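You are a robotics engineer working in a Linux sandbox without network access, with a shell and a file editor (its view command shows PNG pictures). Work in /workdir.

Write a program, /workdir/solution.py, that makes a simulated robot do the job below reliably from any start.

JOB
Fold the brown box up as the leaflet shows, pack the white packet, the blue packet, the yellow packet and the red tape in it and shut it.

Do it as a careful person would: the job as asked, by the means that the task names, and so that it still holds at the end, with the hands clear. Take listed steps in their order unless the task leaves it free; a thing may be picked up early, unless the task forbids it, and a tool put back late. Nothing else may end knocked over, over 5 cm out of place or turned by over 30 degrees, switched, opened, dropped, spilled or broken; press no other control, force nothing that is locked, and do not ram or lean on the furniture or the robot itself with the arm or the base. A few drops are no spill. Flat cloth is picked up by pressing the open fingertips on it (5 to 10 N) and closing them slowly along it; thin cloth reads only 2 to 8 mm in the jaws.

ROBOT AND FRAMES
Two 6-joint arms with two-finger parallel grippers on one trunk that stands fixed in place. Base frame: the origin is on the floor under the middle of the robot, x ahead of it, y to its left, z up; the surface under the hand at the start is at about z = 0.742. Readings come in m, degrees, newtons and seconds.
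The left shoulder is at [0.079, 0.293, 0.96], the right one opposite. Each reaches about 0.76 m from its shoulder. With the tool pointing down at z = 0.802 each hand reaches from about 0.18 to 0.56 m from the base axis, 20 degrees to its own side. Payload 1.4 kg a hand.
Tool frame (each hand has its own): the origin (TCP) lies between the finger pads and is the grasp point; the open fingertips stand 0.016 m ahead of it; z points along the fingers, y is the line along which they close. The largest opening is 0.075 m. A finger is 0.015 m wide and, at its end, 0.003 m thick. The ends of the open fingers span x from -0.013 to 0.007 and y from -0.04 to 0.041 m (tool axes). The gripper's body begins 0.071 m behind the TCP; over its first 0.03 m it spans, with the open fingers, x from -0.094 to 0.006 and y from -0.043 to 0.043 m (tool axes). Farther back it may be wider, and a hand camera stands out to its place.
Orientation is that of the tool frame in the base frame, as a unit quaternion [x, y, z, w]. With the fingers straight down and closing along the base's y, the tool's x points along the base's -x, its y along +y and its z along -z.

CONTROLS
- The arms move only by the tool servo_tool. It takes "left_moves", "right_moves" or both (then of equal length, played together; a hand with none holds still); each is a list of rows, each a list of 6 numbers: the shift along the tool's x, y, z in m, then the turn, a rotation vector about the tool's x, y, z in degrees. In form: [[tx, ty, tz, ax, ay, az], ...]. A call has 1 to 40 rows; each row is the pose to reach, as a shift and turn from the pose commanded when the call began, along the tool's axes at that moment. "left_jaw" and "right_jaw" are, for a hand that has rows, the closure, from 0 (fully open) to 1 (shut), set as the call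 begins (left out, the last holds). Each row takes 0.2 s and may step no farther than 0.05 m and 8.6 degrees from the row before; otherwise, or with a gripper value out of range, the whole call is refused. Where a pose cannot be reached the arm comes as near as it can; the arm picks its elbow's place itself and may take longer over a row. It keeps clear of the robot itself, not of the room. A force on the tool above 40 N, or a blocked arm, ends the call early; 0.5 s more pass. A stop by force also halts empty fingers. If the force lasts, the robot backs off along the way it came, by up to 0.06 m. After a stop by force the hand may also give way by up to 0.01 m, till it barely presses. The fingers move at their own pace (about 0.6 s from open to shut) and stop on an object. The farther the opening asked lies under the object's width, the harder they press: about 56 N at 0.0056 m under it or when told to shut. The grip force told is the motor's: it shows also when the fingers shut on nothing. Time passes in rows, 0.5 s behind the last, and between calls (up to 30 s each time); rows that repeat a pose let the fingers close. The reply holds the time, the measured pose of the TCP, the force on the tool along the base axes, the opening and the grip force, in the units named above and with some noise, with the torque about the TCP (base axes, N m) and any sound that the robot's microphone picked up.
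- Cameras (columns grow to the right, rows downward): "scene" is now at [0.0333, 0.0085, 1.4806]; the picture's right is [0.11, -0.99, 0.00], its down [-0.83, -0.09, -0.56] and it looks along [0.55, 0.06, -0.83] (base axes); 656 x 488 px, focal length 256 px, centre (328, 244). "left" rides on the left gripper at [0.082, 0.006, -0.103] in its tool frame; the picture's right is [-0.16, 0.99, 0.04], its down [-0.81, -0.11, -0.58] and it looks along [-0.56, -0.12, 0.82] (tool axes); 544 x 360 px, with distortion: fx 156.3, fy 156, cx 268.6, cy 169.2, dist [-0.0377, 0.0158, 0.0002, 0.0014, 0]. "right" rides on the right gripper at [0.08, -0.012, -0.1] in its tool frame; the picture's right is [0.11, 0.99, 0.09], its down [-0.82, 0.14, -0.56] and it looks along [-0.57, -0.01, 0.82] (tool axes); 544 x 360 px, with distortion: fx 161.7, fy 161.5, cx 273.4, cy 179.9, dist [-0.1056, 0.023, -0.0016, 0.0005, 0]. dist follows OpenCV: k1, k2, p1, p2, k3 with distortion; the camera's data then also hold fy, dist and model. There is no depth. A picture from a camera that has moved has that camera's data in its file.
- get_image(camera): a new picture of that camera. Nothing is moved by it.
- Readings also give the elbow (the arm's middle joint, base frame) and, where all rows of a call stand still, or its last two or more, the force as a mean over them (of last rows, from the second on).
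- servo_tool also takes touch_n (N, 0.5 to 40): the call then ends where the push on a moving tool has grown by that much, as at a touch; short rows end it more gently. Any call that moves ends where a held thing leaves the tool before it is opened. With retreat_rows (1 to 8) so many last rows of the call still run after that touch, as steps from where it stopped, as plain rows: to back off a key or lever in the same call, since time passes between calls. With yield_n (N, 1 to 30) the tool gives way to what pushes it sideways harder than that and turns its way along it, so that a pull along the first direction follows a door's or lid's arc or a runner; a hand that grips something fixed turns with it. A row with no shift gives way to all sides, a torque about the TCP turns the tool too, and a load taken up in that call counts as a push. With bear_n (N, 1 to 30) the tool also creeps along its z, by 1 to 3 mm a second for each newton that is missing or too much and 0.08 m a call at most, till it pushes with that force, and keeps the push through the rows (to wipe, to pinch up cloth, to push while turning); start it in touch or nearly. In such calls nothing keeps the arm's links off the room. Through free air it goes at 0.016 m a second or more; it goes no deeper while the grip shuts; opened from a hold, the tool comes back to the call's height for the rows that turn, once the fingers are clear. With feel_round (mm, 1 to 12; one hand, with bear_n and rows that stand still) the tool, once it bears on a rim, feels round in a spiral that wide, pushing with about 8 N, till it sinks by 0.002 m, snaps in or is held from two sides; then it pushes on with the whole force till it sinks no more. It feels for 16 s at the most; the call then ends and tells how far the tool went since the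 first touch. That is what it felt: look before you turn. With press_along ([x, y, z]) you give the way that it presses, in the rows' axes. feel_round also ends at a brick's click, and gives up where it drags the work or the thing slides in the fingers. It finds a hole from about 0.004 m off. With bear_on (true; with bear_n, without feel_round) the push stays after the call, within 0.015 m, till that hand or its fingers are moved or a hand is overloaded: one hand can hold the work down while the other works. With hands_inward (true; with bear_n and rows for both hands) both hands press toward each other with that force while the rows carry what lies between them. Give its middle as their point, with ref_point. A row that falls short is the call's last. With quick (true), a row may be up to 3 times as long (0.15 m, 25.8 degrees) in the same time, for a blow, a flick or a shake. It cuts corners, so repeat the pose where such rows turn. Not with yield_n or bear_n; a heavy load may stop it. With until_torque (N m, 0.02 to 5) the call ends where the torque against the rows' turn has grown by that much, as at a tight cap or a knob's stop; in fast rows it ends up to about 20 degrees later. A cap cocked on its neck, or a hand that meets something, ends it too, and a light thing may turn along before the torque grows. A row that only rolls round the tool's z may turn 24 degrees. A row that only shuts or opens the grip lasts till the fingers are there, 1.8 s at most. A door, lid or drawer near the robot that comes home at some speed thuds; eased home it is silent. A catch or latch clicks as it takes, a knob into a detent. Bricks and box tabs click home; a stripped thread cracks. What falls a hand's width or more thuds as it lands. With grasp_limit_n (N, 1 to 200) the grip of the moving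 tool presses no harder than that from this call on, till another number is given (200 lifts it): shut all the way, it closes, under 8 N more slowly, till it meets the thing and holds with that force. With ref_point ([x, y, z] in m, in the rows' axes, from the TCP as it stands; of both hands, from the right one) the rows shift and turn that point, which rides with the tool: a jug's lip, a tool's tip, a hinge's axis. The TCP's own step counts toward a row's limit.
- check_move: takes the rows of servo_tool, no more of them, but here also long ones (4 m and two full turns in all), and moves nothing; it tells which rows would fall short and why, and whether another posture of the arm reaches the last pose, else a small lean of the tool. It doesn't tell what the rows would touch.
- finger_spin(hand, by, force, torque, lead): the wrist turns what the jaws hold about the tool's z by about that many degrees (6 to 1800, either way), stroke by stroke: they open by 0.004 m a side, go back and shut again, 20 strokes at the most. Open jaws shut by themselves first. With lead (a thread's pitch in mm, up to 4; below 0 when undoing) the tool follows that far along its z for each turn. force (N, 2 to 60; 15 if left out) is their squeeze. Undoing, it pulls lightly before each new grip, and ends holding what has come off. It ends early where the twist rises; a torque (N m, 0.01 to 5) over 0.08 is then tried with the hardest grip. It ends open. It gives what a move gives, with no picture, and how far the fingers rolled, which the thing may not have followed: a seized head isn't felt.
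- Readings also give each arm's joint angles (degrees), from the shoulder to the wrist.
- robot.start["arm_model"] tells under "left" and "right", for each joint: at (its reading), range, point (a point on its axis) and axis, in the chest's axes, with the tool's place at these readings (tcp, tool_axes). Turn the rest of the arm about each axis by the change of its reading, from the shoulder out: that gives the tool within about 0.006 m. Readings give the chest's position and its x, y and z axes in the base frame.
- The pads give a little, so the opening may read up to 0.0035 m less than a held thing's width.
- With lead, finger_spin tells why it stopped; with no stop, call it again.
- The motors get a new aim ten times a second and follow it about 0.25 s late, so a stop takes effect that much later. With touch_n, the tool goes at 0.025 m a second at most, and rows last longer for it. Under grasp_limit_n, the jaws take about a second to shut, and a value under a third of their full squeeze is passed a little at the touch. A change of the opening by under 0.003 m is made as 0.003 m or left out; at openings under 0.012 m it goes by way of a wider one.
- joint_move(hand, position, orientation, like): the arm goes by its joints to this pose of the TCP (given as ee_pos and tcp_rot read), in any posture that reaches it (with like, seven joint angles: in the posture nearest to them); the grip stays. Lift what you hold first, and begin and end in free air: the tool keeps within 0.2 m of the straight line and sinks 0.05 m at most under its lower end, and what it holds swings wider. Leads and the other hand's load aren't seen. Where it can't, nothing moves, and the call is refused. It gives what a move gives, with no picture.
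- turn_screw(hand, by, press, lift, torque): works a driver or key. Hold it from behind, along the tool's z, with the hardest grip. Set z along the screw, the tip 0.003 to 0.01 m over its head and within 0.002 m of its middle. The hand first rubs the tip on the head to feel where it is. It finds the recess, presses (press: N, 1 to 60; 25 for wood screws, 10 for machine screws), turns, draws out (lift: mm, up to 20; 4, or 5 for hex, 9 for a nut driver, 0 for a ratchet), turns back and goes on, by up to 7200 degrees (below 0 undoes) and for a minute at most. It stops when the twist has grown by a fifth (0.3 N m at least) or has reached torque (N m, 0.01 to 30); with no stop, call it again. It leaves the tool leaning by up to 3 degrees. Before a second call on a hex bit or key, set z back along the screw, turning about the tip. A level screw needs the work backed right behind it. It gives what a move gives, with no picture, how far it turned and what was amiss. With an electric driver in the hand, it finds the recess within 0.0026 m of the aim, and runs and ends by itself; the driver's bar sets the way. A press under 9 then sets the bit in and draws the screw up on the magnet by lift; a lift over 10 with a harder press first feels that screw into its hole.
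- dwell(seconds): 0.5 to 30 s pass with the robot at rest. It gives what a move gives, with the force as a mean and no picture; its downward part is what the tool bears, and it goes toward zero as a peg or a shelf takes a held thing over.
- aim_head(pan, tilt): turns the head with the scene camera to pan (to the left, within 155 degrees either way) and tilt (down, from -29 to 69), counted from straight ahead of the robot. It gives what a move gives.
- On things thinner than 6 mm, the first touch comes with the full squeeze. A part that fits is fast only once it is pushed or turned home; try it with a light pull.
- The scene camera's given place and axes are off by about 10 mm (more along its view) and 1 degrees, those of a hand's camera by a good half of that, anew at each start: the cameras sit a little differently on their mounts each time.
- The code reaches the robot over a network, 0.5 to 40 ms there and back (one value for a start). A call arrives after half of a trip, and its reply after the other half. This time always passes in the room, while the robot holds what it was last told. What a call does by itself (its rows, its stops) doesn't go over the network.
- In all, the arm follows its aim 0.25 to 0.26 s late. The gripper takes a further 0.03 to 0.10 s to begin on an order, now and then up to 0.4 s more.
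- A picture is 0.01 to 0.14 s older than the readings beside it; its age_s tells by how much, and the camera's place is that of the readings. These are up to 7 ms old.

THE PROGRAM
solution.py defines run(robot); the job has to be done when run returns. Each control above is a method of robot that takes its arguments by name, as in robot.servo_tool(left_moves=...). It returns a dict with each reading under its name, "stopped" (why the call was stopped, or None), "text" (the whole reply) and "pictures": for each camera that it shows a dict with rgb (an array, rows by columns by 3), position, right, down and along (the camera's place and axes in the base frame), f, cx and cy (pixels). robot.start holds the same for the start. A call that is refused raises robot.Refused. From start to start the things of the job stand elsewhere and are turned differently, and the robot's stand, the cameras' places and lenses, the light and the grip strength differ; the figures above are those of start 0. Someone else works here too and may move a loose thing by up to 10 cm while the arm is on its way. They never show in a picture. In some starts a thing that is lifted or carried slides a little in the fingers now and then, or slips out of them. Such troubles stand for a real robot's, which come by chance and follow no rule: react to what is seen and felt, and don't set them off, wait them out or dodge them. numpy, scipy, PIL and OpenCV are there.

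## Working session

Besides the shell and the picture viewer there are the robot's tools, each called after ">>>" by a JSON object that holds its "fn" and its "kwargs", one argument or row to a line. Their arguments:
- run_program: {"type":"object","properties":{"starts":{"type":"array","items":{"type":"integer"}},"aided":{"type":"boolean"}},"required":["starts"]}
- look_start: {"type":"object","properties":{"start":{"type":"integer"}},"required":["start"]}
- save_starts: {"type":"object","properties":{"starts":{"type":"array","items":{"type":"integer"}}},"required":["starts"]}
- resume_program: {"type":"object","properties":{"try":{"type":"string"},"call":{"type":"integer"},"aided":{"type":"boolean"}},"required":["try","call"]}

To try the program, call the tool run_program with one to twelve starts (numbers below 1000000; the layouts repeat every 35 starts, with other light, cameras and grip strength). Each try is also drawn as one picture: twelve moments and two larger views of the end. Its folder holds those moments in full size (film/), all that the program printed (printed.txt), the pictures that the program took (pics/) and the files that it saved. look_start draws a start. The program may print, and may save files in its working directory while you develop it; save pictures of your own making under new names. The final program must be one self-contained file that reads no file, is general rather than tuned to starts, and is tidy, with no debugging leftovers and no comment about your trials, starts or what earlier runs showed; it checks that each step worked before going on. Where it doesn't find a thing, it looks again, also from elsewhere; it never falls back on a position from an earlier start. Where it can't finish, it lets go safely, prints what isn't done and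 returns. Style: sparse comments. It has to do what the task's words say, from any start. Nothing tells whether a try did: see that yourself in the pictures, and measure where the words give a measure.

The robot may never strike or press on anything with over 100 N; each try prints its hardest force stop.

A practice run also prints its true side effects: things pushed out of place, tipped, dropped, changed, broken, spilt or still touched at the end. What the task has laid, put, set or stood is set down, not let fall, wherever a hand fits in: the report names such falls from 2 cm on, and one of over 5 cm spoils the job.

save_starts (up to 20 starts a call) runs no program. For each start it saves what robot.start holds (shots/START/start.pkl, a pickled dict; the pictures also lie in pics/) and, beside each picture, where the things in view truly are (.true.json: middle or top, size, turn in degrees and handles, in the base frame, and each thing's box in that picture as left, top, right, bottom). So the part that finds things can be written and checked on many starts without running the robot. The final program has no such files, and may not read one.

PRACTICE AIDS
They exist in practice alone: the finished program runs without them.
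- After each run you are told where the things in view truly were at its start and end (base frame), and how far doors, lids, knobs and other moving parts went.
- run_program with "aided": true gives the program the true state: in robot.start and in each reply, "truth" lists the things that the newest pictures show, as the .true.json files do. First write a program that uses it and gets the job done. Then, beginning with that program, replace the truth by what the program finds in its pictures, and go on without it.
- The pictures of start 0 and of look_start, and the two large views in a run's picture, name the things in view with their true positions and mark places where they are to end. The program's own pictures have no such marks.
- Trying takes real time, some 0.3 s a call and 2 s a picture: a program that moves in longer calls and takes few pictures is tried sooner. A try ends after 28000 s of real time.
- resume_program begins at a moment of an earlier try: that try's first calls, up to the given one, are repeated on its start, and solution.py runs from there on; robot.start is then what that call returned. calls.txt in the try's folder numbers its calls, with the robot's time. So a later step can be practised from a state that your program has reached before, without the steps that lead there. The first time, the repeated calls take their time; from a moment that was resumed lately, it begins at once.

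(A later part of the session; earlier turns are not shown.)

```bash
cd /workdir/dev; cat vis.py spot.py
```

```text
from carton import *

# ---------------------------------------------------------------- pictures


class View:
    """A picture with its camera."""

    def __init__(self, picture):
        self.rgb = np.asarray(picture["rgb"], np.float32)
        self.focal = np.array([picture["f"], picture.get("fy", picture["f"])])
        self.centre = np.array([picture["cx"], picture["cy"]]) - 0.5
        self.dist = np.array(picture.get("dist", np.zeros(5)), float)
        u, _, v = np.linalg.svd(np.stack([picture["right"], picture["down"], picture["along"]], 1))
        self.given = self.pose = frame(picture["position"], u @ v)
        self.arm = self.angles = None
        self.hidden = np.zeros(self.rgb.shape[:2], np.uint8)

    @property
    def camera(self):
        return self.arm.name if self.arm else "scene"

    @property
    def shrink(self):
        return 2 if self.arm else 1

    def placed(self, head, play=0):
        """The camera's true pose."""
        arm = self.arm
        if arm is None:
            return self.given @ head
        return arm.base(self.angles) @ arm.forward(self.angles + arm.offsets + play) @ arm.bracket @ arm.mount

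    def hide(self, body, margin=5):
        """Masks a convex body, given in the camera's frame."""
        ahead = body[np.hypot(body[:, 0], body[:, 1]) < 3 * body[:, 2]]
        if len(ahead) > 2:
            hull = cv2.convexHull(self.pixels(ahead).astype(np.int32))
            cv2.fillConvexPoly(self.hidden, hull, 1)
            cv2.polylines(self.hidden, [hull], True, 1, margin * (3 if self.arm else 1))

    def pixels(self, local):
        depth = np.maximum(local[..., 2], 1e-3)
        if not self.dist.any():
            return np.float32(self.centre) + np.float32(self.focal) * local[..., :2] / depth[..., None]
        x, y = local[..., 0] / depth, local[..., 1] / depth
        k1, k2, p1, p2, k3 = self.dist
        r = np.minimum(x * x + y * y, 9)
        scale = 1 + r * (k1 + r * (k2 + r * k3))
        return self.centre + self.focal * np.stack([x * scale + 2 * p1 * x * y + p2 * (r + 2 * x * x),
                                                    y * scale + 2 * p2 * x * y + p1 * (r + 2 * y * y)], -1)

    def project(self, points):
        return self.pixels(apply(invert(self.pose), points))

    def shows(self, local, border=4):
        pixels = self.pixels(local)
        framed = np.all((pixels > border) & (pixels < np.array(self.rgb.shape[1::-1]) - border), -1)
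        return framed & (local[..., 2] > 0.02) & (np.hypot(local[..., 0], local[..., 1]) < 2 * local[..., 2])


def sample(image, pixels):
    pixels = np.asarray(pixels, np.float32)
    if pixels.ndim == 2:
        return sample(image, pixels[None])[0]
    return cv2.remap(image, pixels[..., 0], pixels[..., 1], cv2.INTER_LINEAR, borderMode=cv2.BORDER_REPLICATE)


OUTLINE = mirrored([
    [32, -205], [34, -208], [66, -208], [68, -205], [86.3, -205], [88.7, -154.5], [130, -154.5], [141, -133],
    [141, -93], [142.5, -93], [142.5, 93], [141, 93], [141, 131], [130, 151], [88, 152], [100, 157], [112, 168],
    [122, 182], [131, 200], [131, 307], [88, 323], [83.5, 330], [71, 373]])
LEAFLET = mirrored([[210, 0], [210, 307]])
STAND = frame(axes=turn(-90 * UP) @ turn(59.7 * EX))
TABLE = np.array([[0, -408], [545, -408], [545, 408], [0, 408]], float)


def seek(view, feature, outline, pose, spans, inset=np.eye(4)):
    """The pose within spans (mm, mm, degrees) at which a feature best falls off across an outline, and how well it does."""
    points, ways = rim(outline, 14)
    feature = np.where(view.hidden, np.nan, cv2.GaussianBlur(feature, (0, 0), 0.7)).astype(np.float32)

    def scan(pose, spans, step):
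        margin = np.cross(UP, ways) * max(step, 4)
        pairs = apply(inset, np.vstack([points + margin, points - margin]) * MM)
        shifts = corners(*(np.arange(-span, span + 1, step) for span in spans[:2]), [0]) * MM
        seen, found = invert(view.pose) @ pose, []
        for yaw in np.arange(-spans[2], spans[2] + 0.01, step / 3):
            spin = about(pairs.mean(0), UP, yaw)
            local = np.float32(shifts @ seen[:3, :3].T)[:, None] + np.float32(apply(seen @ spin, pairs))
            scores = np.nan_to_num(np.tanh(np.subtract(*np.hsplit(sample(feature, view.pixels(local)), 2)))).mean(1)
            found.append((pose @ frame(shifts[scores.argmax()]) @ spin, scores.max()))
        return sorted(found, key=lambda entry: -entry[1])

    closer = [scan(rough, (20, 20, 4), 4)[0] for rough, _ in scan(pose, spans, min(9, spans[0] / 10))[:10]]
    return scan(max(closer, key=lambda entry: entry[1])[0], (6, 6, 1.5), 1.5)[0]


def trace_blank(view, box, reaches):
    """Fits the flat blank's outline. Gives its pose in the camera's frame with the covariance, or None."""
    pose = invert(view.pose) @ box
    inner = apply(pose, [[x, y, 0] for x in np.linspace(-0.06, 0.06, 9) for y in np.linspace(-0.15, 0.3, 30)])
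    if view.shows(inner).sum() < 20:
        return None
    colours = sample(view.rgb, view.pixels(inner[view.shows(inner)]))
    card = np.median(colours[colours.sum(1) >= 0.6 * np.percentile(colours.sum(1), 85)], 0)
    warmth = (view.rgb[..., 0] - view.rgb[..., 2]) / max(card[0] - card[2], 20)
    points, ways = rim(OUTLINE)
    points = (points + 1.5 * UP) * MM
    for reach in reaches:
        local = apply(pose, points)
        pixels = view.pixels(local)
        along = unit(view.pixels(apply(pose, points + ways * MM)) - pixels)
        normals = along[:, ::-1] * [-1, 1]
        steps = np.arange(-reach - 2, reach + 2.1, 0.5)
        lines = pixels[:, None] + steps[:, None] * normals[:, None]
        profile = sum(sample(warmth, lines + k * along[:, None]) for k in (-1, 0, 1)) / 3
        fall = -2 * ndimage.gaussian_filter1d(profile, 1.5, axis=1, order=1)
        peak, row = fall[:, 4:-4].argmax(1) + 4, np.arange(len(points))
        before, top, after = fall[row, peak - 1], fall[row, peak], fall[row, peak + 1]
        shift = steps[peak] + 0.25 * np.clip((before - after) / (before - 2 * top + after - 1e-9), -2, 2)
        found = pixels + shift[:, None] * normals
        good = view.shows(local) & (top > 0.1) & (top >= before) & (top >= after) & (sample(view.hidden, found) == 0)
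        if good.sum() < 60:
            return None
        trace = points[good], found[good], normals[good]
        fit = least_squares(lambda x: np.r_[misfit(view, nudge(x) @ pose, trace), x[:3] * reach * 0.03],
                            np.zeros(6), loss="cauchy", f_scale=max(reach / 6, 0.4))
        pose = nudge(fit.x) @ pose
    close = np.abs(misfit(view, pose, trace)) < 0.7
    if close.sum() < max(60, 0.6 * (view.shows(local) & (sample(view.hidden, pixels) == 0)).sum()):
        return None
    slopes = np.stack([misfit(view, nudge(0.1 * e) @ pose, trace) - misfit(view, pose, trace) for e in np.eye(6)], 1)
    return pose, np.linalg.inv(100 * slopes[close].T @ slopes[close])


def misfit(view, pose, trace):
    points, found, normals = trace
    return ((view.pixels(apply(pose, points)) - found) * normals).sum(1)


def six(pose):
    return np.r_[pose[:3, 3] / MM, turn_vector(pose[:3, :3])]


PLAY = np.array([0.12, 0.06, 0.06, 0.15, 0.15, 0.2])


def calibrate(arms, box, traced):
    """Fits the arms' errors, the cameras' mounts and the blank's pose to the traced views."""
    arm_spread = [0.6, 0.6, 0.5, 3, 2, 4, 3, 4, 9, 0.4, 0.3, 0.3, 20, 20, 10, 0.3, 0.6, 0.05]
    spread = np.array(2 * arm_spread + [8, 8, 18, 1, 1, 1] + [40, 40, 15, 5])

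    weights = []
    for view, (_, doubt) in traced:
        still = view.placed(np.eye(4))
        moves = np.array([six(invert(view.placed(np.eye(4), play)) @ still) for play in np.diag(PLAY)])
        weights.append(np.linalg.cholesky(np.linalg.inv(doubt + moves.T @ moves)).T)

    def misses(x):
        x = x * spread
        for arm, part in zip(arms, (x[:18], x[18:36])):
            foot = frame(arm.points[0] - 0.03 * UP)
            arm.offsets, arm.mount, arm.shift = part[:6], nudge(part[6:12]), part[12:15] * MM
            arm.foot = foot @ frame(axes=turn(part[15:] - 0.65 * EY)) @ invert(foot)
        head, place = nudge(x[36:42]), box @ nudge([*x[42:45], 0, 0, x[45]])
        return head, place, np.array([weight @ six(invert(view.placed(head)) @ place @ invert(seen))
                                      for weight, (view, (seen, _)) in zip(weights, traced)])

    def residuals(x):
        seen, homes = misses(x)[2].ravel(), [frame([0.35, arm.points[0][1], 0.85], DOWN) for arm in arms]
        return np.concatenate([seen, x] + [(arm.to_true(home) - home)[:3, 3] / 0.006 for arm, home in zip(arms, homes)])

    x = least_squares(residuals, np.zeros(len(spread)), loss="soft_l1", f_scale=3).x
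    return misses(x)
from track import *

# ---------------------------------------------------------------- finding the things

# The colours of each thing's body and printed band against the table's: red over green, green over blue, brightness.
PRINTS = {"white packet": ((0.04, 0.02, 0.48), (0.19, 0.06, 0.12)), "blue packet": ((-0.17, -0.15, 0.22), (-0.17, -0.22, -0.05)),
          "yellow packet": ((0.17, 0.72, 0.15), (0.09, 0.1, -0.2)), "red tape": ((0.95, 0.08, -0.3), (0.95, 0.08, -0.3))}
COLOUR_STEPS = np.float32([0.06, 0.07, 0.12])
GRID = corners(range(0, 480, 6), range(-402, 438, 6), [15]).reshape(80, 140, 3) * MM


def off_hue(colours, hue):
    """How far colours are from a hue, which may be paler or stronger."""
    (x, y), (u, v) = np.moveaxis(colours[..., :2], -1, 0), np.moveaxis(hue[..., :2], -1, 0)
    share = np.clip((x * u + y * v) / (u * u + v * v), 0.65, 1.6)
    return (x - share * u) ** 2 + (y - share * v) ** 2


class Sighting:
    """What a picture says of the things that lie on the table or in the box."""

    def __init__(self, evidence, table, box, tall):
        view = self.view = evidence.view
        self.evidence, self.seen, self.card = evidence, invert(view.pose) @ table, (evidence.tint[1] - evidence.tint[0]) / COLOUR_STEPS[:2]
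        for points in tall:
            view.hide(apply(invert(view.pose), points[points[:, 2] > table[2, 3] + 0.022]), 1)
        colours = np.float32(np.dstack([chroma(view.rgb) - evidence.tint[0], np.log(view.rgb.sum(2) + 18)]) / COLOUR_STEPS)
        self.colours = [np.dstack([cv2.GaussianBlur(colours, (0, 0), k / 2), ndimage.morphological_gradient(colours[..., 2], 2 * k + 1)]) for k in (1, 2, 3, 4)]
        self.masks = np.dstack([view.hidden, cv2.erode(silhouette(view, box_borders(view, box)), np.ones((5, 5)))])
        colours, on_card, ground = self.at(GRID, 0)
        ground &= on_card | (np.hypot(colours[..., 0], colours[..., 1]) < 1)
        ground &= ndimage.morphological_gradient(colours[..., 2], 3) < 1.5
        self.light = ndimage.gaussian_filter(ground * colours[..., 2], 6) / ndimage.gaussian_filter(ground + 1e-6, 6)

    def at(self, points, blur):
        """The colours at points of the table's frame, whether card is behind them, and whether they are in sight."""
        local = np.float32(points) @ np.float32(self.seen[:3, :3].T) + np.float32(self.seen[:3, 3])
        pixels = self.view.pixels(local)
        masks = sample(self.masks, pixels) > 0
        return sample(self.colours[blur], pixels), masks[..., 1], self.view.shows(local, 1) & ~masks[..., 0]

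    def likeness(self, name, points, wanted, light, blur=0):
        """From -1 where points look like the ground or another thing to 1 where they have the wanted colours."""
        colours, on_card, shown = self.at(points, blur)
        colours[..., 2] -= light
        wanted = wanted / COLOUR_STEPS
        rivals = [self.card] + [PRINTS[other][0] / COLOUR_STEPS for other in PRINTS if other not in (name, "white packet")]
        ground = np.min([off_hue(colours, hue) for hue in rivals] + [np.sum(colours[..., :3] ** 2, -1) + 99 * on_card], 0)
        miss = off_hue(colours, wanted) + np.fmax(np.abs(colours[..., 2] - wanted[..., 2]) - 2 - 2 * on_card, 0) ** 2
        return (ground - miss) / (ground + miss + 2) * shown, np.tanh(colours[..., 3] / 3) * shown, shown

    def scores(self, thing, places):
        """For each of the places (x, y, turn): how well the thing fits, how its body's colour does, and how much of that shows."""
        eye = invert(self.seen)[:3, 3] - [*places[:, :2].mean(0), 0]
        scale = self.view.focal[0] * MM / np.linalg.norm(eye)
        cell = np.argmin(np.linalg.norm(GRID[..., :2] - places[:, :2].mean(0), axis=2))
        spins = Rotation.from_rotvec(places[:, 2:] * UP, degrees=True).as_matrix().transpose(0, 2, 1)
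        origins = (places * [1, 1, 0])[:, None]

        (body, band), height = np.array(PRINTS[thing.name]), thing.size[2] * MM * UP
        edge, ways = rim(thing.outline, 6.9)
        outward = np.cross(ways, UP)
        top = np.vstack([edge - 3 * outward, edge[::2] - 8 * outward[::2] if thing.round else edge[::2] * [0.6, 0.45, 0]])
        banded = (top[:, 1] > 0.14 * thing.size[1]) & (thing.size[2] < 25) & (not thing.round)
        border = corners(np.linspace(-0.42, 0.42, 8) * thing.size[0], 0.14 * thing.size[1] + np.array([-1.5, 2]), [0])
        top, edge, border = (points * MM @ spins + origins for points in (top, edge, border))
        ways, outward = ways @ spins, outward @ spins
        facing = (outward @ unit(eye) > 0.08)[..., None]

        like = partial(self.likeness, thing.name, light=self.light.flat[cell], blur=min(int(2.5 * scale), 3))
        printed, busy, shown = like(top + height, np.where(banded[:, None], band, body))
        sides, around = (like(points, body * [1, 1, np.nan]) for points in (edge + height / 2, edge + height * ~facing + (3 + 1 / scale) * MM * outward))
        fits = printed @ np.where(banded, 0.6, 1) + (busy - 0.5 * shown) @ banded
        fits += 0.5 * (sides[0] * facing[..., 0] - np.maximum(around[0], around[1]) + 0.3 * around[2]).sum(1)
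        colours, _, clear = self.at(border + height, 0)
        fits += 1.5 * banded.any() * (np.tanh((colours[:, ::2, 2] - colours[:, 1::2, 2]) / 2 - 0.3) * clear[:, ::2] * clear[:, 1::2]).sum(1)
        for weight, points in ((1, edge + height), (0.6 * facing[..., 0], edge)):
            pixels, ahead = (self.view.pixels(apply(self.seen, points + shift * ways)) for shift in (0, MM))
            fits -= (weight * (self.evidence.across(pixels, unit(ahead - pixels)) + 0.15) * self.at(points, 0)[2]).sum(1)
        return np.array([fits / len(banded), printed[:, ~banded].mean(1), shown.mean(1)]) * np.clip(5 * scale * unit(eye)[2] - 0.4, 0, 3)


def locate(sightings, thing, place, widths=(13, 6, 3, 1.5)):
    """The best place near a given one: how well it fits, how plainly it is seen and how like the thing it is coloured."""
    wide = widths[0] > 6
    shifts = np.linspace(-widths[0], widths[0], 5 + 2 * wide) * MM
    places = place + corners(shifts, shifts, [0] if thing.round else range(0, 360, 15) if wide else shifts * 1800)
    fits, colours, shown = sum(sighting.scores(thing, places) for sighting in sightings)
    if len(widths) == 1:
        k = np.argmax(fits)
        return SimpleNamespace(place=places[k], size=thing.size, fit=fits[k] / (shown[k] + 0.2), shown=shown[k], colour=colours[k] / (shown[k] + 0.2))
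    sectors = (places[:, 2] - place[2] + 40) // 90
    starts = [places[np.argmax(np.where(sectors == sector, fits, -99))] for sector in set(sectors)]
    return max((locate(sightings, thing, start, widths[1:]) for start in starts), key=lambda found: found.fit * found.shown ** 0.5)


def likely_places(sightings, name, free):
    """The places where the pictures show most of a thing's colour."""
    likeness = sum(np.maximum(each.likeness(name, GRID, PRINTS[name][0], each.light)[0], -0.3) for each in sightings)
    likeness = ndimage.gaussian_filter(likeness, 2.8) - ndimage.gaussian_filter(likeness, 7) / 2
    peaks = np.where((likeness == ndimage.maximum_filter(likeness, 7)) & free, likeness, -9)
    return GRID.reshape(-1, 3)[np.argsort(-peaks, None)[:3]] * [1, 1, 0]
```

```bash
cd /workdir/runs; rm -f ../view/a.png; python3 - <<'E'
import cv2,numpy as np
R=lambda p,s=(656,488):cv2.resize(cv2.imread(p),s,interpolation=cv2.INTER_AREA)
print(cv2.imread('103_start243/film/10_58s.png').shape)
cv2.imwrite('../view/a.png',np.vstack([np.hstack([R('103_start218/pics/007_scene.png'),R('103_start243/pics/007_scene.png')]),np.hstack([R('103_start221/pics/154_left.png',(656,434)),R('103_start243/film/10_58s.png',(656,434))])]))
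E
```

```text
(400, 640, 3)
```

View /workdir/view/a.png

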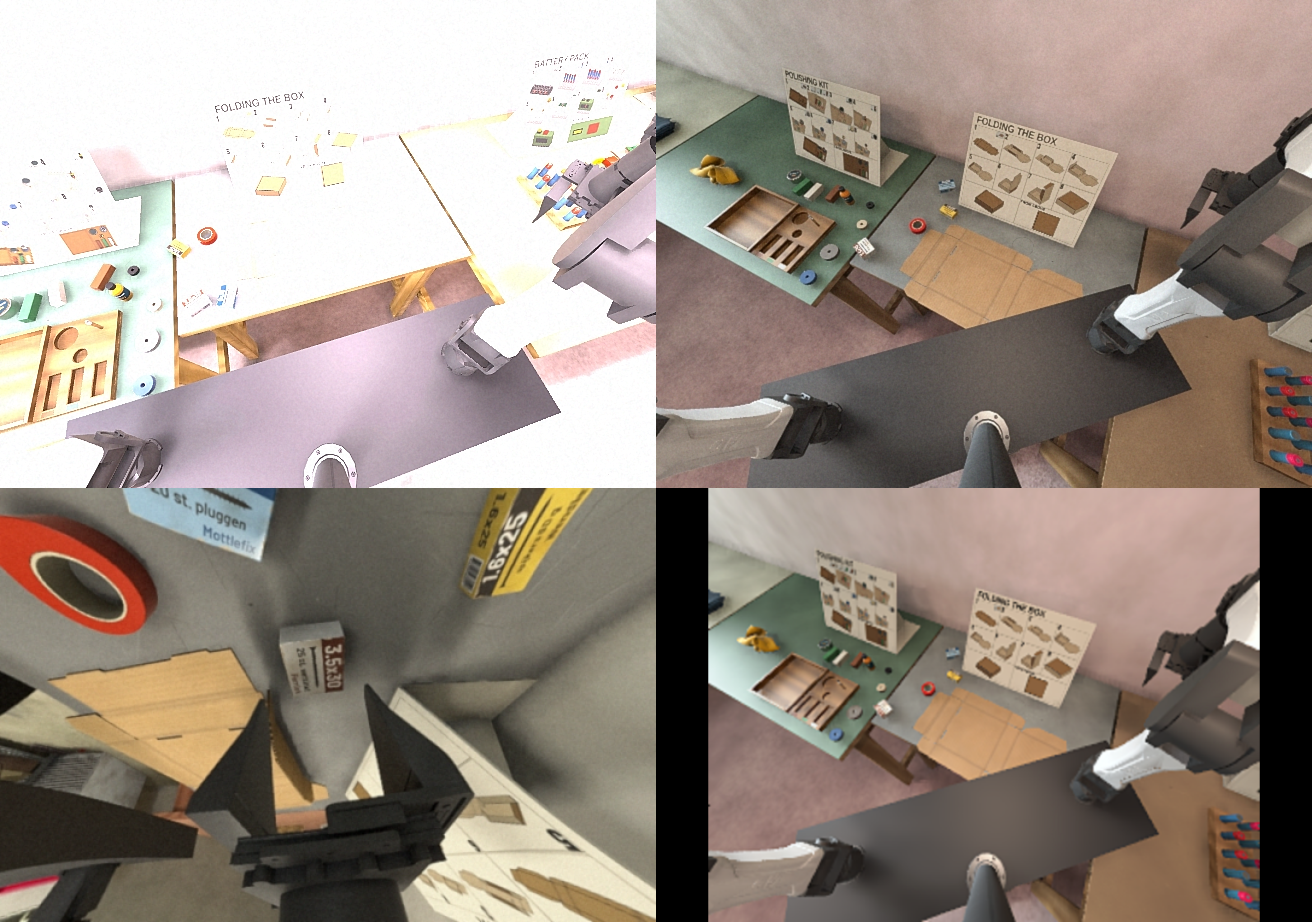

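```bash
cd /workdir; python3 - <<'E'
import cv2,numpy as np,glob
def st(p):
    im=cv2.imread(p); return '%3d/%2.0f'%(np.median(im),100*(im.min(2)>248).mean())
for p in sorted(glob.glob('runs/103_start218/pics/*.png')): print(p[-13:],st(p),end='; ')
print()
for d in sorted(glob.glob('shots/*'),key=lambda p:int(p[6:])): print(d[6:],*[st(f'{d}/pics/000_{c}.png') for c in ('scene','left','right')],end=' | ')
print()
for d in sorted(glob.glob('runs/10[013]*')):
    f=sorted(glob.glob(d+'/pics/*scene.png')); print(d[5:],*[st(p) for p in f[:3]],end=' | ')
E
cat runs/103_start218/pics/007_scene.json | head -c 600; ls runs/103_start218/film
```

```text
/000_left.png 108/ 0; 000_right.png 106/ 0; 000_scene.png 253/56; 007_scene.png 253/59; 010_scene.png 254/66; 013_scene.png 254/67; 
0 110/ 0  82/ 0  92/ 0 | 1 111/ 0  92/ 0 104/ 0 | 2 126/ 0  85/ 0  93/ 0 | 3 116/ 0 109/ 0 105/ 0 | 4 108/ 0 111/ 0 123/ 0 | 5  94/ 0  99/ 0  85/ 0 | 6  83/ 0 117/ 0  92/ 0 | 7 117/ 1 118/ 0  97/ 0 | 8  95/ 1  76/ 0  72/ 0 | 9 109/ 1  89/ 0  68/ 0 | 10 126/ 0  80/ 0  84/ 0 | 11 141/ 1  88/ 0 116/ 0 | 12 136/ 0 112/ 0 140/ 0 | 13 123/ 0 120/ 0 124/ 0 | 14 118/ 0  90/ 0  89/ 0 | 15 110/ 0 100/ 0 101/ 0 | 16 105/ 2 104/ 0 128/ 0 | 17 100/ 1  82/ 0  91/ 0 | 18  97/ 0  93/ 0  82/ 0 | 19 127/ 1 100/ 0 123/ 0 | 20 118/ 0  87/ 0  99/ 0 | 21  96/ 0  98/ 0  80/ 0 | 22 121/ 0 103/ 0 105/ 0 | 23 104/ 0 106/ 0 100/ 0 | 24 110/ 0  92/ 0  99/ 0 | 25 108/ 0  84/ 0  93/ 0 | 26  89/ 0  93/ 0  91/ 0 | 27 102/ 0  76/ 0  79/ 0 | 28 128/ 2 138/ 0 133/ 0 | 29 120/ 0  98/ 0  77/ 0 | 30 104/ 0 106/ 0 102/ 0 | 31 113/ 0 105/ 0 108/ 0 | 32 118/ 0 110/ 0 154/ 0 | 33 102/ 0 103/ 0 136/ 1 | 34 138/ 1 100/ 0 114/ 0 | 35 121/ 1  87/ 0 107/ 0 | 36 128/ 0  78/ 0  97/ 0 | 51  90/ 0 101/ 0 120/ 1 | 63  98/ 0  90/ 0  93/ 0 | 70 122/ 0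 122/ 0 123/ 0 | 
100_start141 106/ 0 106/ 0 107/ 0 | 100_start145 117/ 2 128/ 0 128/ 0 | 100_start147 134/ 0 130/ 0 129/ 0 | 100_start149 119/ 0 120/ 0 120/ 0 | 100_start150 136/ 0 141/ 0 142/ 0 | 100_start152  90/ 0 105/ 0 100/ 0 | 100_start154 151/ 3 152/ 1 152/ 1 | 100_start159 109/ 0  99/ 0  99/ 0 | 100_start161 111/ 0 115/ 0 113/ 0 | 100_start169 113/ 0 117/ 0 114/ 0 | 101_start175 133/ 2 133/ 0 133/ 0 | 101_start177 103/ 0 114/ 0 114/ 0 | 101_start181 107/ 1 111/ 0 111/ 0 | 101_start189 115/ 0 118/ 0 118/ 0 | 101_start196 110/ 0 110/ 0 110/ 0 | 101_start197 124/ 2 120/ 0 120/ 0 | 101_start200 101/ 1 105/ 0 105/ 0 | 101_start206  92/ 1  98/ 0  98/ 0 | 103_start210  99/ 0  88/ 0  88/ 0 | 103_start213 133/ 1 131/ 0 131/ 0 | 103_start218 253/56 253/59 254/66 | 103_start221 130/ 1 134/ 0 132/ 0 | 103_start223  98/ 0  97/ 0  97/ 0 | 103_start226 111/ 0 112/ 0 111/ 0 | 103_start227 115/ 0 115/ 0 115/ 0 | 103_start239 106/ 0 107/ 0 107/ 0 | 103_start241 116/ 0 114/ 0 111/ 0 | 103_start243 119/ 0 124/ 0 | {"position": [0.0255, -0.0192, 1.4764], "right": [-0.2595, -0.9658, 0.0], "down": [-0.837, 0.2249, -0.4988], "along": [0.4817, -0.1294, -0.8667], "f": 288.4, "cx": 328.0, "cy": 244.0, "age_s": 0.034}00_0s.png
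01_5s.png
02_5s.png
03_6s.png
04_13s.png
05_13s.png
06_13s.png
07_13s.png
08_20s.png
09_20s.png
10_20s.png
11_20s.png
```

```bash
cd /workdir/dev; ls; wc -l kin.py arm.py body.py carton.py vis.py track.py spot.py rig.py plan.py watch.py fold.py pack.py job.py dbg.py aided.py x2.py; cat b.sh; cat job.py
```

```text
aided.py
arm.py
b.sh
body.py
brief.py
build.py
carton.py
dbg.py
e1.py
e2.py
e3.py
e4.py
eall.sh
ed.py
fold.py
fs.py
i1.py
i2.py
i3.py
i4.py
i5.py
i6.py
i7.py
iall.sh
job.py
kin.py
last.sh
layouts.pkl
log.txt
mall.sh
mock.py
mont.py
old
pack.py
plan.py
r1.py
r2.py
r3.py
r4.py
resume.txt
rig.py
show.py
spot.py
st1.py
t1.py
t2.py
t3.py
t4.py
t5.py
t6.py
t7.py
t8.py
track.py
vis.py
w1.py
watch.py
x1.py
x2.py
x3.py
x4.py
x5.py
x6.py
    93 kin.py
   121 arm.py
    67 body.py
   116 carton.py
   175 vis.py
   247 track.py
   102 spot.py
   128 rig.py
   264 plan.py
   199 watch.py
   443 fold.py
   172 pack.py
   189 job.py
   116 dbg.py
    12 aided.py
     4 x2.py
  2448 total
cd /workdir/dev; python3 build.py kin arm body carton vis track spot rig plan watch fold pack job dbg $@ && python3 -m pyflakes /workdir/solution.py 2>/dev/null | head; python3 -c "import ast;ast.parse(open(\"/workdir/solution.py\").read())"
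from pack import *

# ---------------------------------------------------------------- the job

PACKING = ("red tape", "white packet", "blue packet", "yellow packet")


class Job(Packer):
    working = ()  # the creases that a mishap may have changed

    def possible(self, moves, pose, without=(), demand=0.3):
        """Whether the moves would have roomy ways with the box at a pose."""
        kept = self.box
        self.box, self.demand, self.ignored = Carton(pose, kept.angles), demand, without
        try:
            for move, *arguments in moves:
                next(move(*arguments))
            return True
        except NoWay:
            return False
        finally:
            self.box, self.demand, self.ignored = kept, 0.0, ()

    def act(self, move, *arguments):
        steps = move(*arguments)
        self.planned(move, arguments, next(steps))  #D next(steps)
        try:
            next(steps, None)
        except (NoWay, Setback) as setback:  #D except (NoWay, Setback):
            log('  SETBACK', setback)  #D
            self.withdraw()
            self.watch({name: self.box.angles[name] for name in self.working}, still=True)
            self.park(*self.arms)
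            self.watch({name: self.box.angles[name] for name in self.working})

    def do(self, *move, then=()):
        """Makes a move; first brings the box to where it and the later ones can be made."""
        for _ in range(5):
            try:
                for later, *arguments in then:
                    next(later(*arguments))
                return self.act(*move)
            except NoWay as lack:
                log('  no way', lack, WHYS); WHYS.clear()  #D
                if not self.make_way([move, *then]):
                    raise
        raise Failed("the box doesn't get to a place where it can be worked on")

    def make_way(self, moves):
        """Slides the box to where the moves can be made, and first takes the things out of its way."""
        for course, swept in self.courses():
            blocking = self.blocking(swept)
            clearing = [(self.carry, name, partial(self.spots, swept=swept)) for name in blocking]
            if self.possible(moves, course[-1], blocking) and self.possible([(self.drag, course)], course[0], blocking) \
                    and self.possible(clearing, course[0], demand=0.0):
                log('  course', six(course[-1])[[0, 1, 5]], blocking)  #D
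                with suppress(NoWay):
                    for move in clearing:
                        self.act(*move)
                    if not self.blocking(swept):
                        self.act(self.drag, course)
                return True
        return False

    def centre(self):
        """Slides the box to a handier place, if there is one."""
        for course, swept in self.courses():
            if self.awkwardness(course[-1]) < self.awkwardness(course[0]) - 0.04:
                if not self.blocking(swept) and self.possible([(self.drag, course)], course[0]):
                    return self.act(self.drag, course)

    def crease(self, name, enough, held):
        self.working = [name]
        for _ in range(18):
            angle = self.box.crease(name)[2]
            if angle >= enough * (1 - 0.05 * self.whim):
                self.whim = 0
                return
            move = self.fold_ear if "ear" in name else self.lay_over if angle > 58 and name in SIDES else self.stroke, name, held
            if self.whim > 0.7 and angle < 58:
                self.make_way([move])
            self.do(*move)
            self.whim = min(self.whim + 0.4, 1.2) if self.box.crease(name)[2] < angle + 4 else 0
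        raise Failed(f"the {name} doesn't stay folded")

    def front(self):
        mends = [(self.lock_front, 0), (self.mend_front,), (self.lock_front, -45), (self.lock_front, 45)]
        for tries in range(14):
            self.working = STANDING
            wall, bend = self.box.angles["front wall"], self.box.angles["wall top"] + self.box.angles["inner wall"]
            if bend > 160:
                if self.clicks >= 2 or not mends:
                    return
                self.do(*mends.pop(0))
            elif bend > 42:
                self.do(self.roll_front)
            elif wall > 26:
                self.do(self.crease_top)
            else:
                self.crease("inner wall", min(10 + 3 * tries, 19), 50)
                self.working = STANDING
                self.do(self.raise_front)
        raise Failed("the front wall doesn't lock")

    def prepare(self):
        for arm in self.arms:
            self.jump(arm, arm.forward(np.r_[arm.inverse(arm.read)[0][0], arm.inverse(self.parked(arm))[0][1:]]))
            self.jump(arm, self.parked(arm))
        if not any(self.survey() for _ in range(3)):
            raise Failed("the cameras don't agree on the blank")
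        self.census()

    def fold_tray(self):
        sides = SIDES[::1 if self.box.pose[0, 3] < 0.39 else -1]
        for side in sides[::1 if self.possible([(self.stroke, sides[0], 150)], self.box.pose, demand=0.0) else -1]:
            self.crease(side, 83, 150)
            self.centre()
        for ear in ("left front", "right front", "left back", "right back"):
            self.crease(ear + " ear", 77, 150)
        self.front()

    def fold_lid(self):
        self.centre()
        for side in ("left", "right"):
            self.crease(side + " wing", 89, 165)
        self.crease("flap", 45, 97)
        self.working = COVER
        for _ in range(4):
            self.do(self.raise_back, then=[(self.shut,)])
            if self.box.angles["back wall"] > 28:
                return
        raise Failed("the back wall doesn't come up")

    def pack(self):
        self.working, relayed = (), []
        for _ in range(30):
            if missing := self.census():
                raise Failed("not found: the " + ", the ".join(missing))
            loose = [name for name in PACKING if not self.packed(self.things[name])]
            for name in self.unsettled - set(loose):
                self.unsettled.remove(name)
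                with suppress(NoWay):
                    self.act(self.carry, name, self.slots)
                break
            else:
                if not loose:
                    return
                self.pack_one(loose, relayed)
        raise Failed("the things don't get into the box")

    def pack_one(self, loose, relayed):
        """Takes one of the things into the box, or else nearer to it."""
        moves = [(self.carry, name, self.slots) for name in loose] + [(self.carry, name, self.spots) for name in loose]
        for move in [move for move in moves if relayed.count(move) < 2] + [(self.slide, name) for name in loose]:
            with suppress(NoWay):
                self.act(*move)
                relayed += [move] * (self.spots in move)
                return
        self.do(*moves[0])

    def close(self):
        self.working, pressed = COVER, False
        for left in range(8, -1, -1):
            total = self.box.angles["back wall"] + self.box.angles["lid"]
            tucked = self.box.angles["flap"] > (45 if total > 174 else 78)
            if tucked and total > (174 if pressed else 179):
                return
            pressed = tucked and total > 166
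            if left:
                self.do(self.press_lid if pressed else self.shut)
        raise Failed("the lid doesn't stay shut")

    def work(self):
        stages = {"find the box": self.prepare, "fold its walls": self.fold_tray, "fold its lid": self.fold_lid,
                  "pack it": self.pack, "shut it": self.close}
        try:
            for task in list(stages):
                stages[task]()
                del stages[task]
        except (Failed, self.robot.Refused) as trouble:
            self.ended(trouble)  #D
            print(f"Not done: {', '.join(stages)} ({trouble}).")
            self.withdraw()
        with suppress(Failed):
            self.park(*self.arms)


def run(robot):
    Job(robot).work()
```

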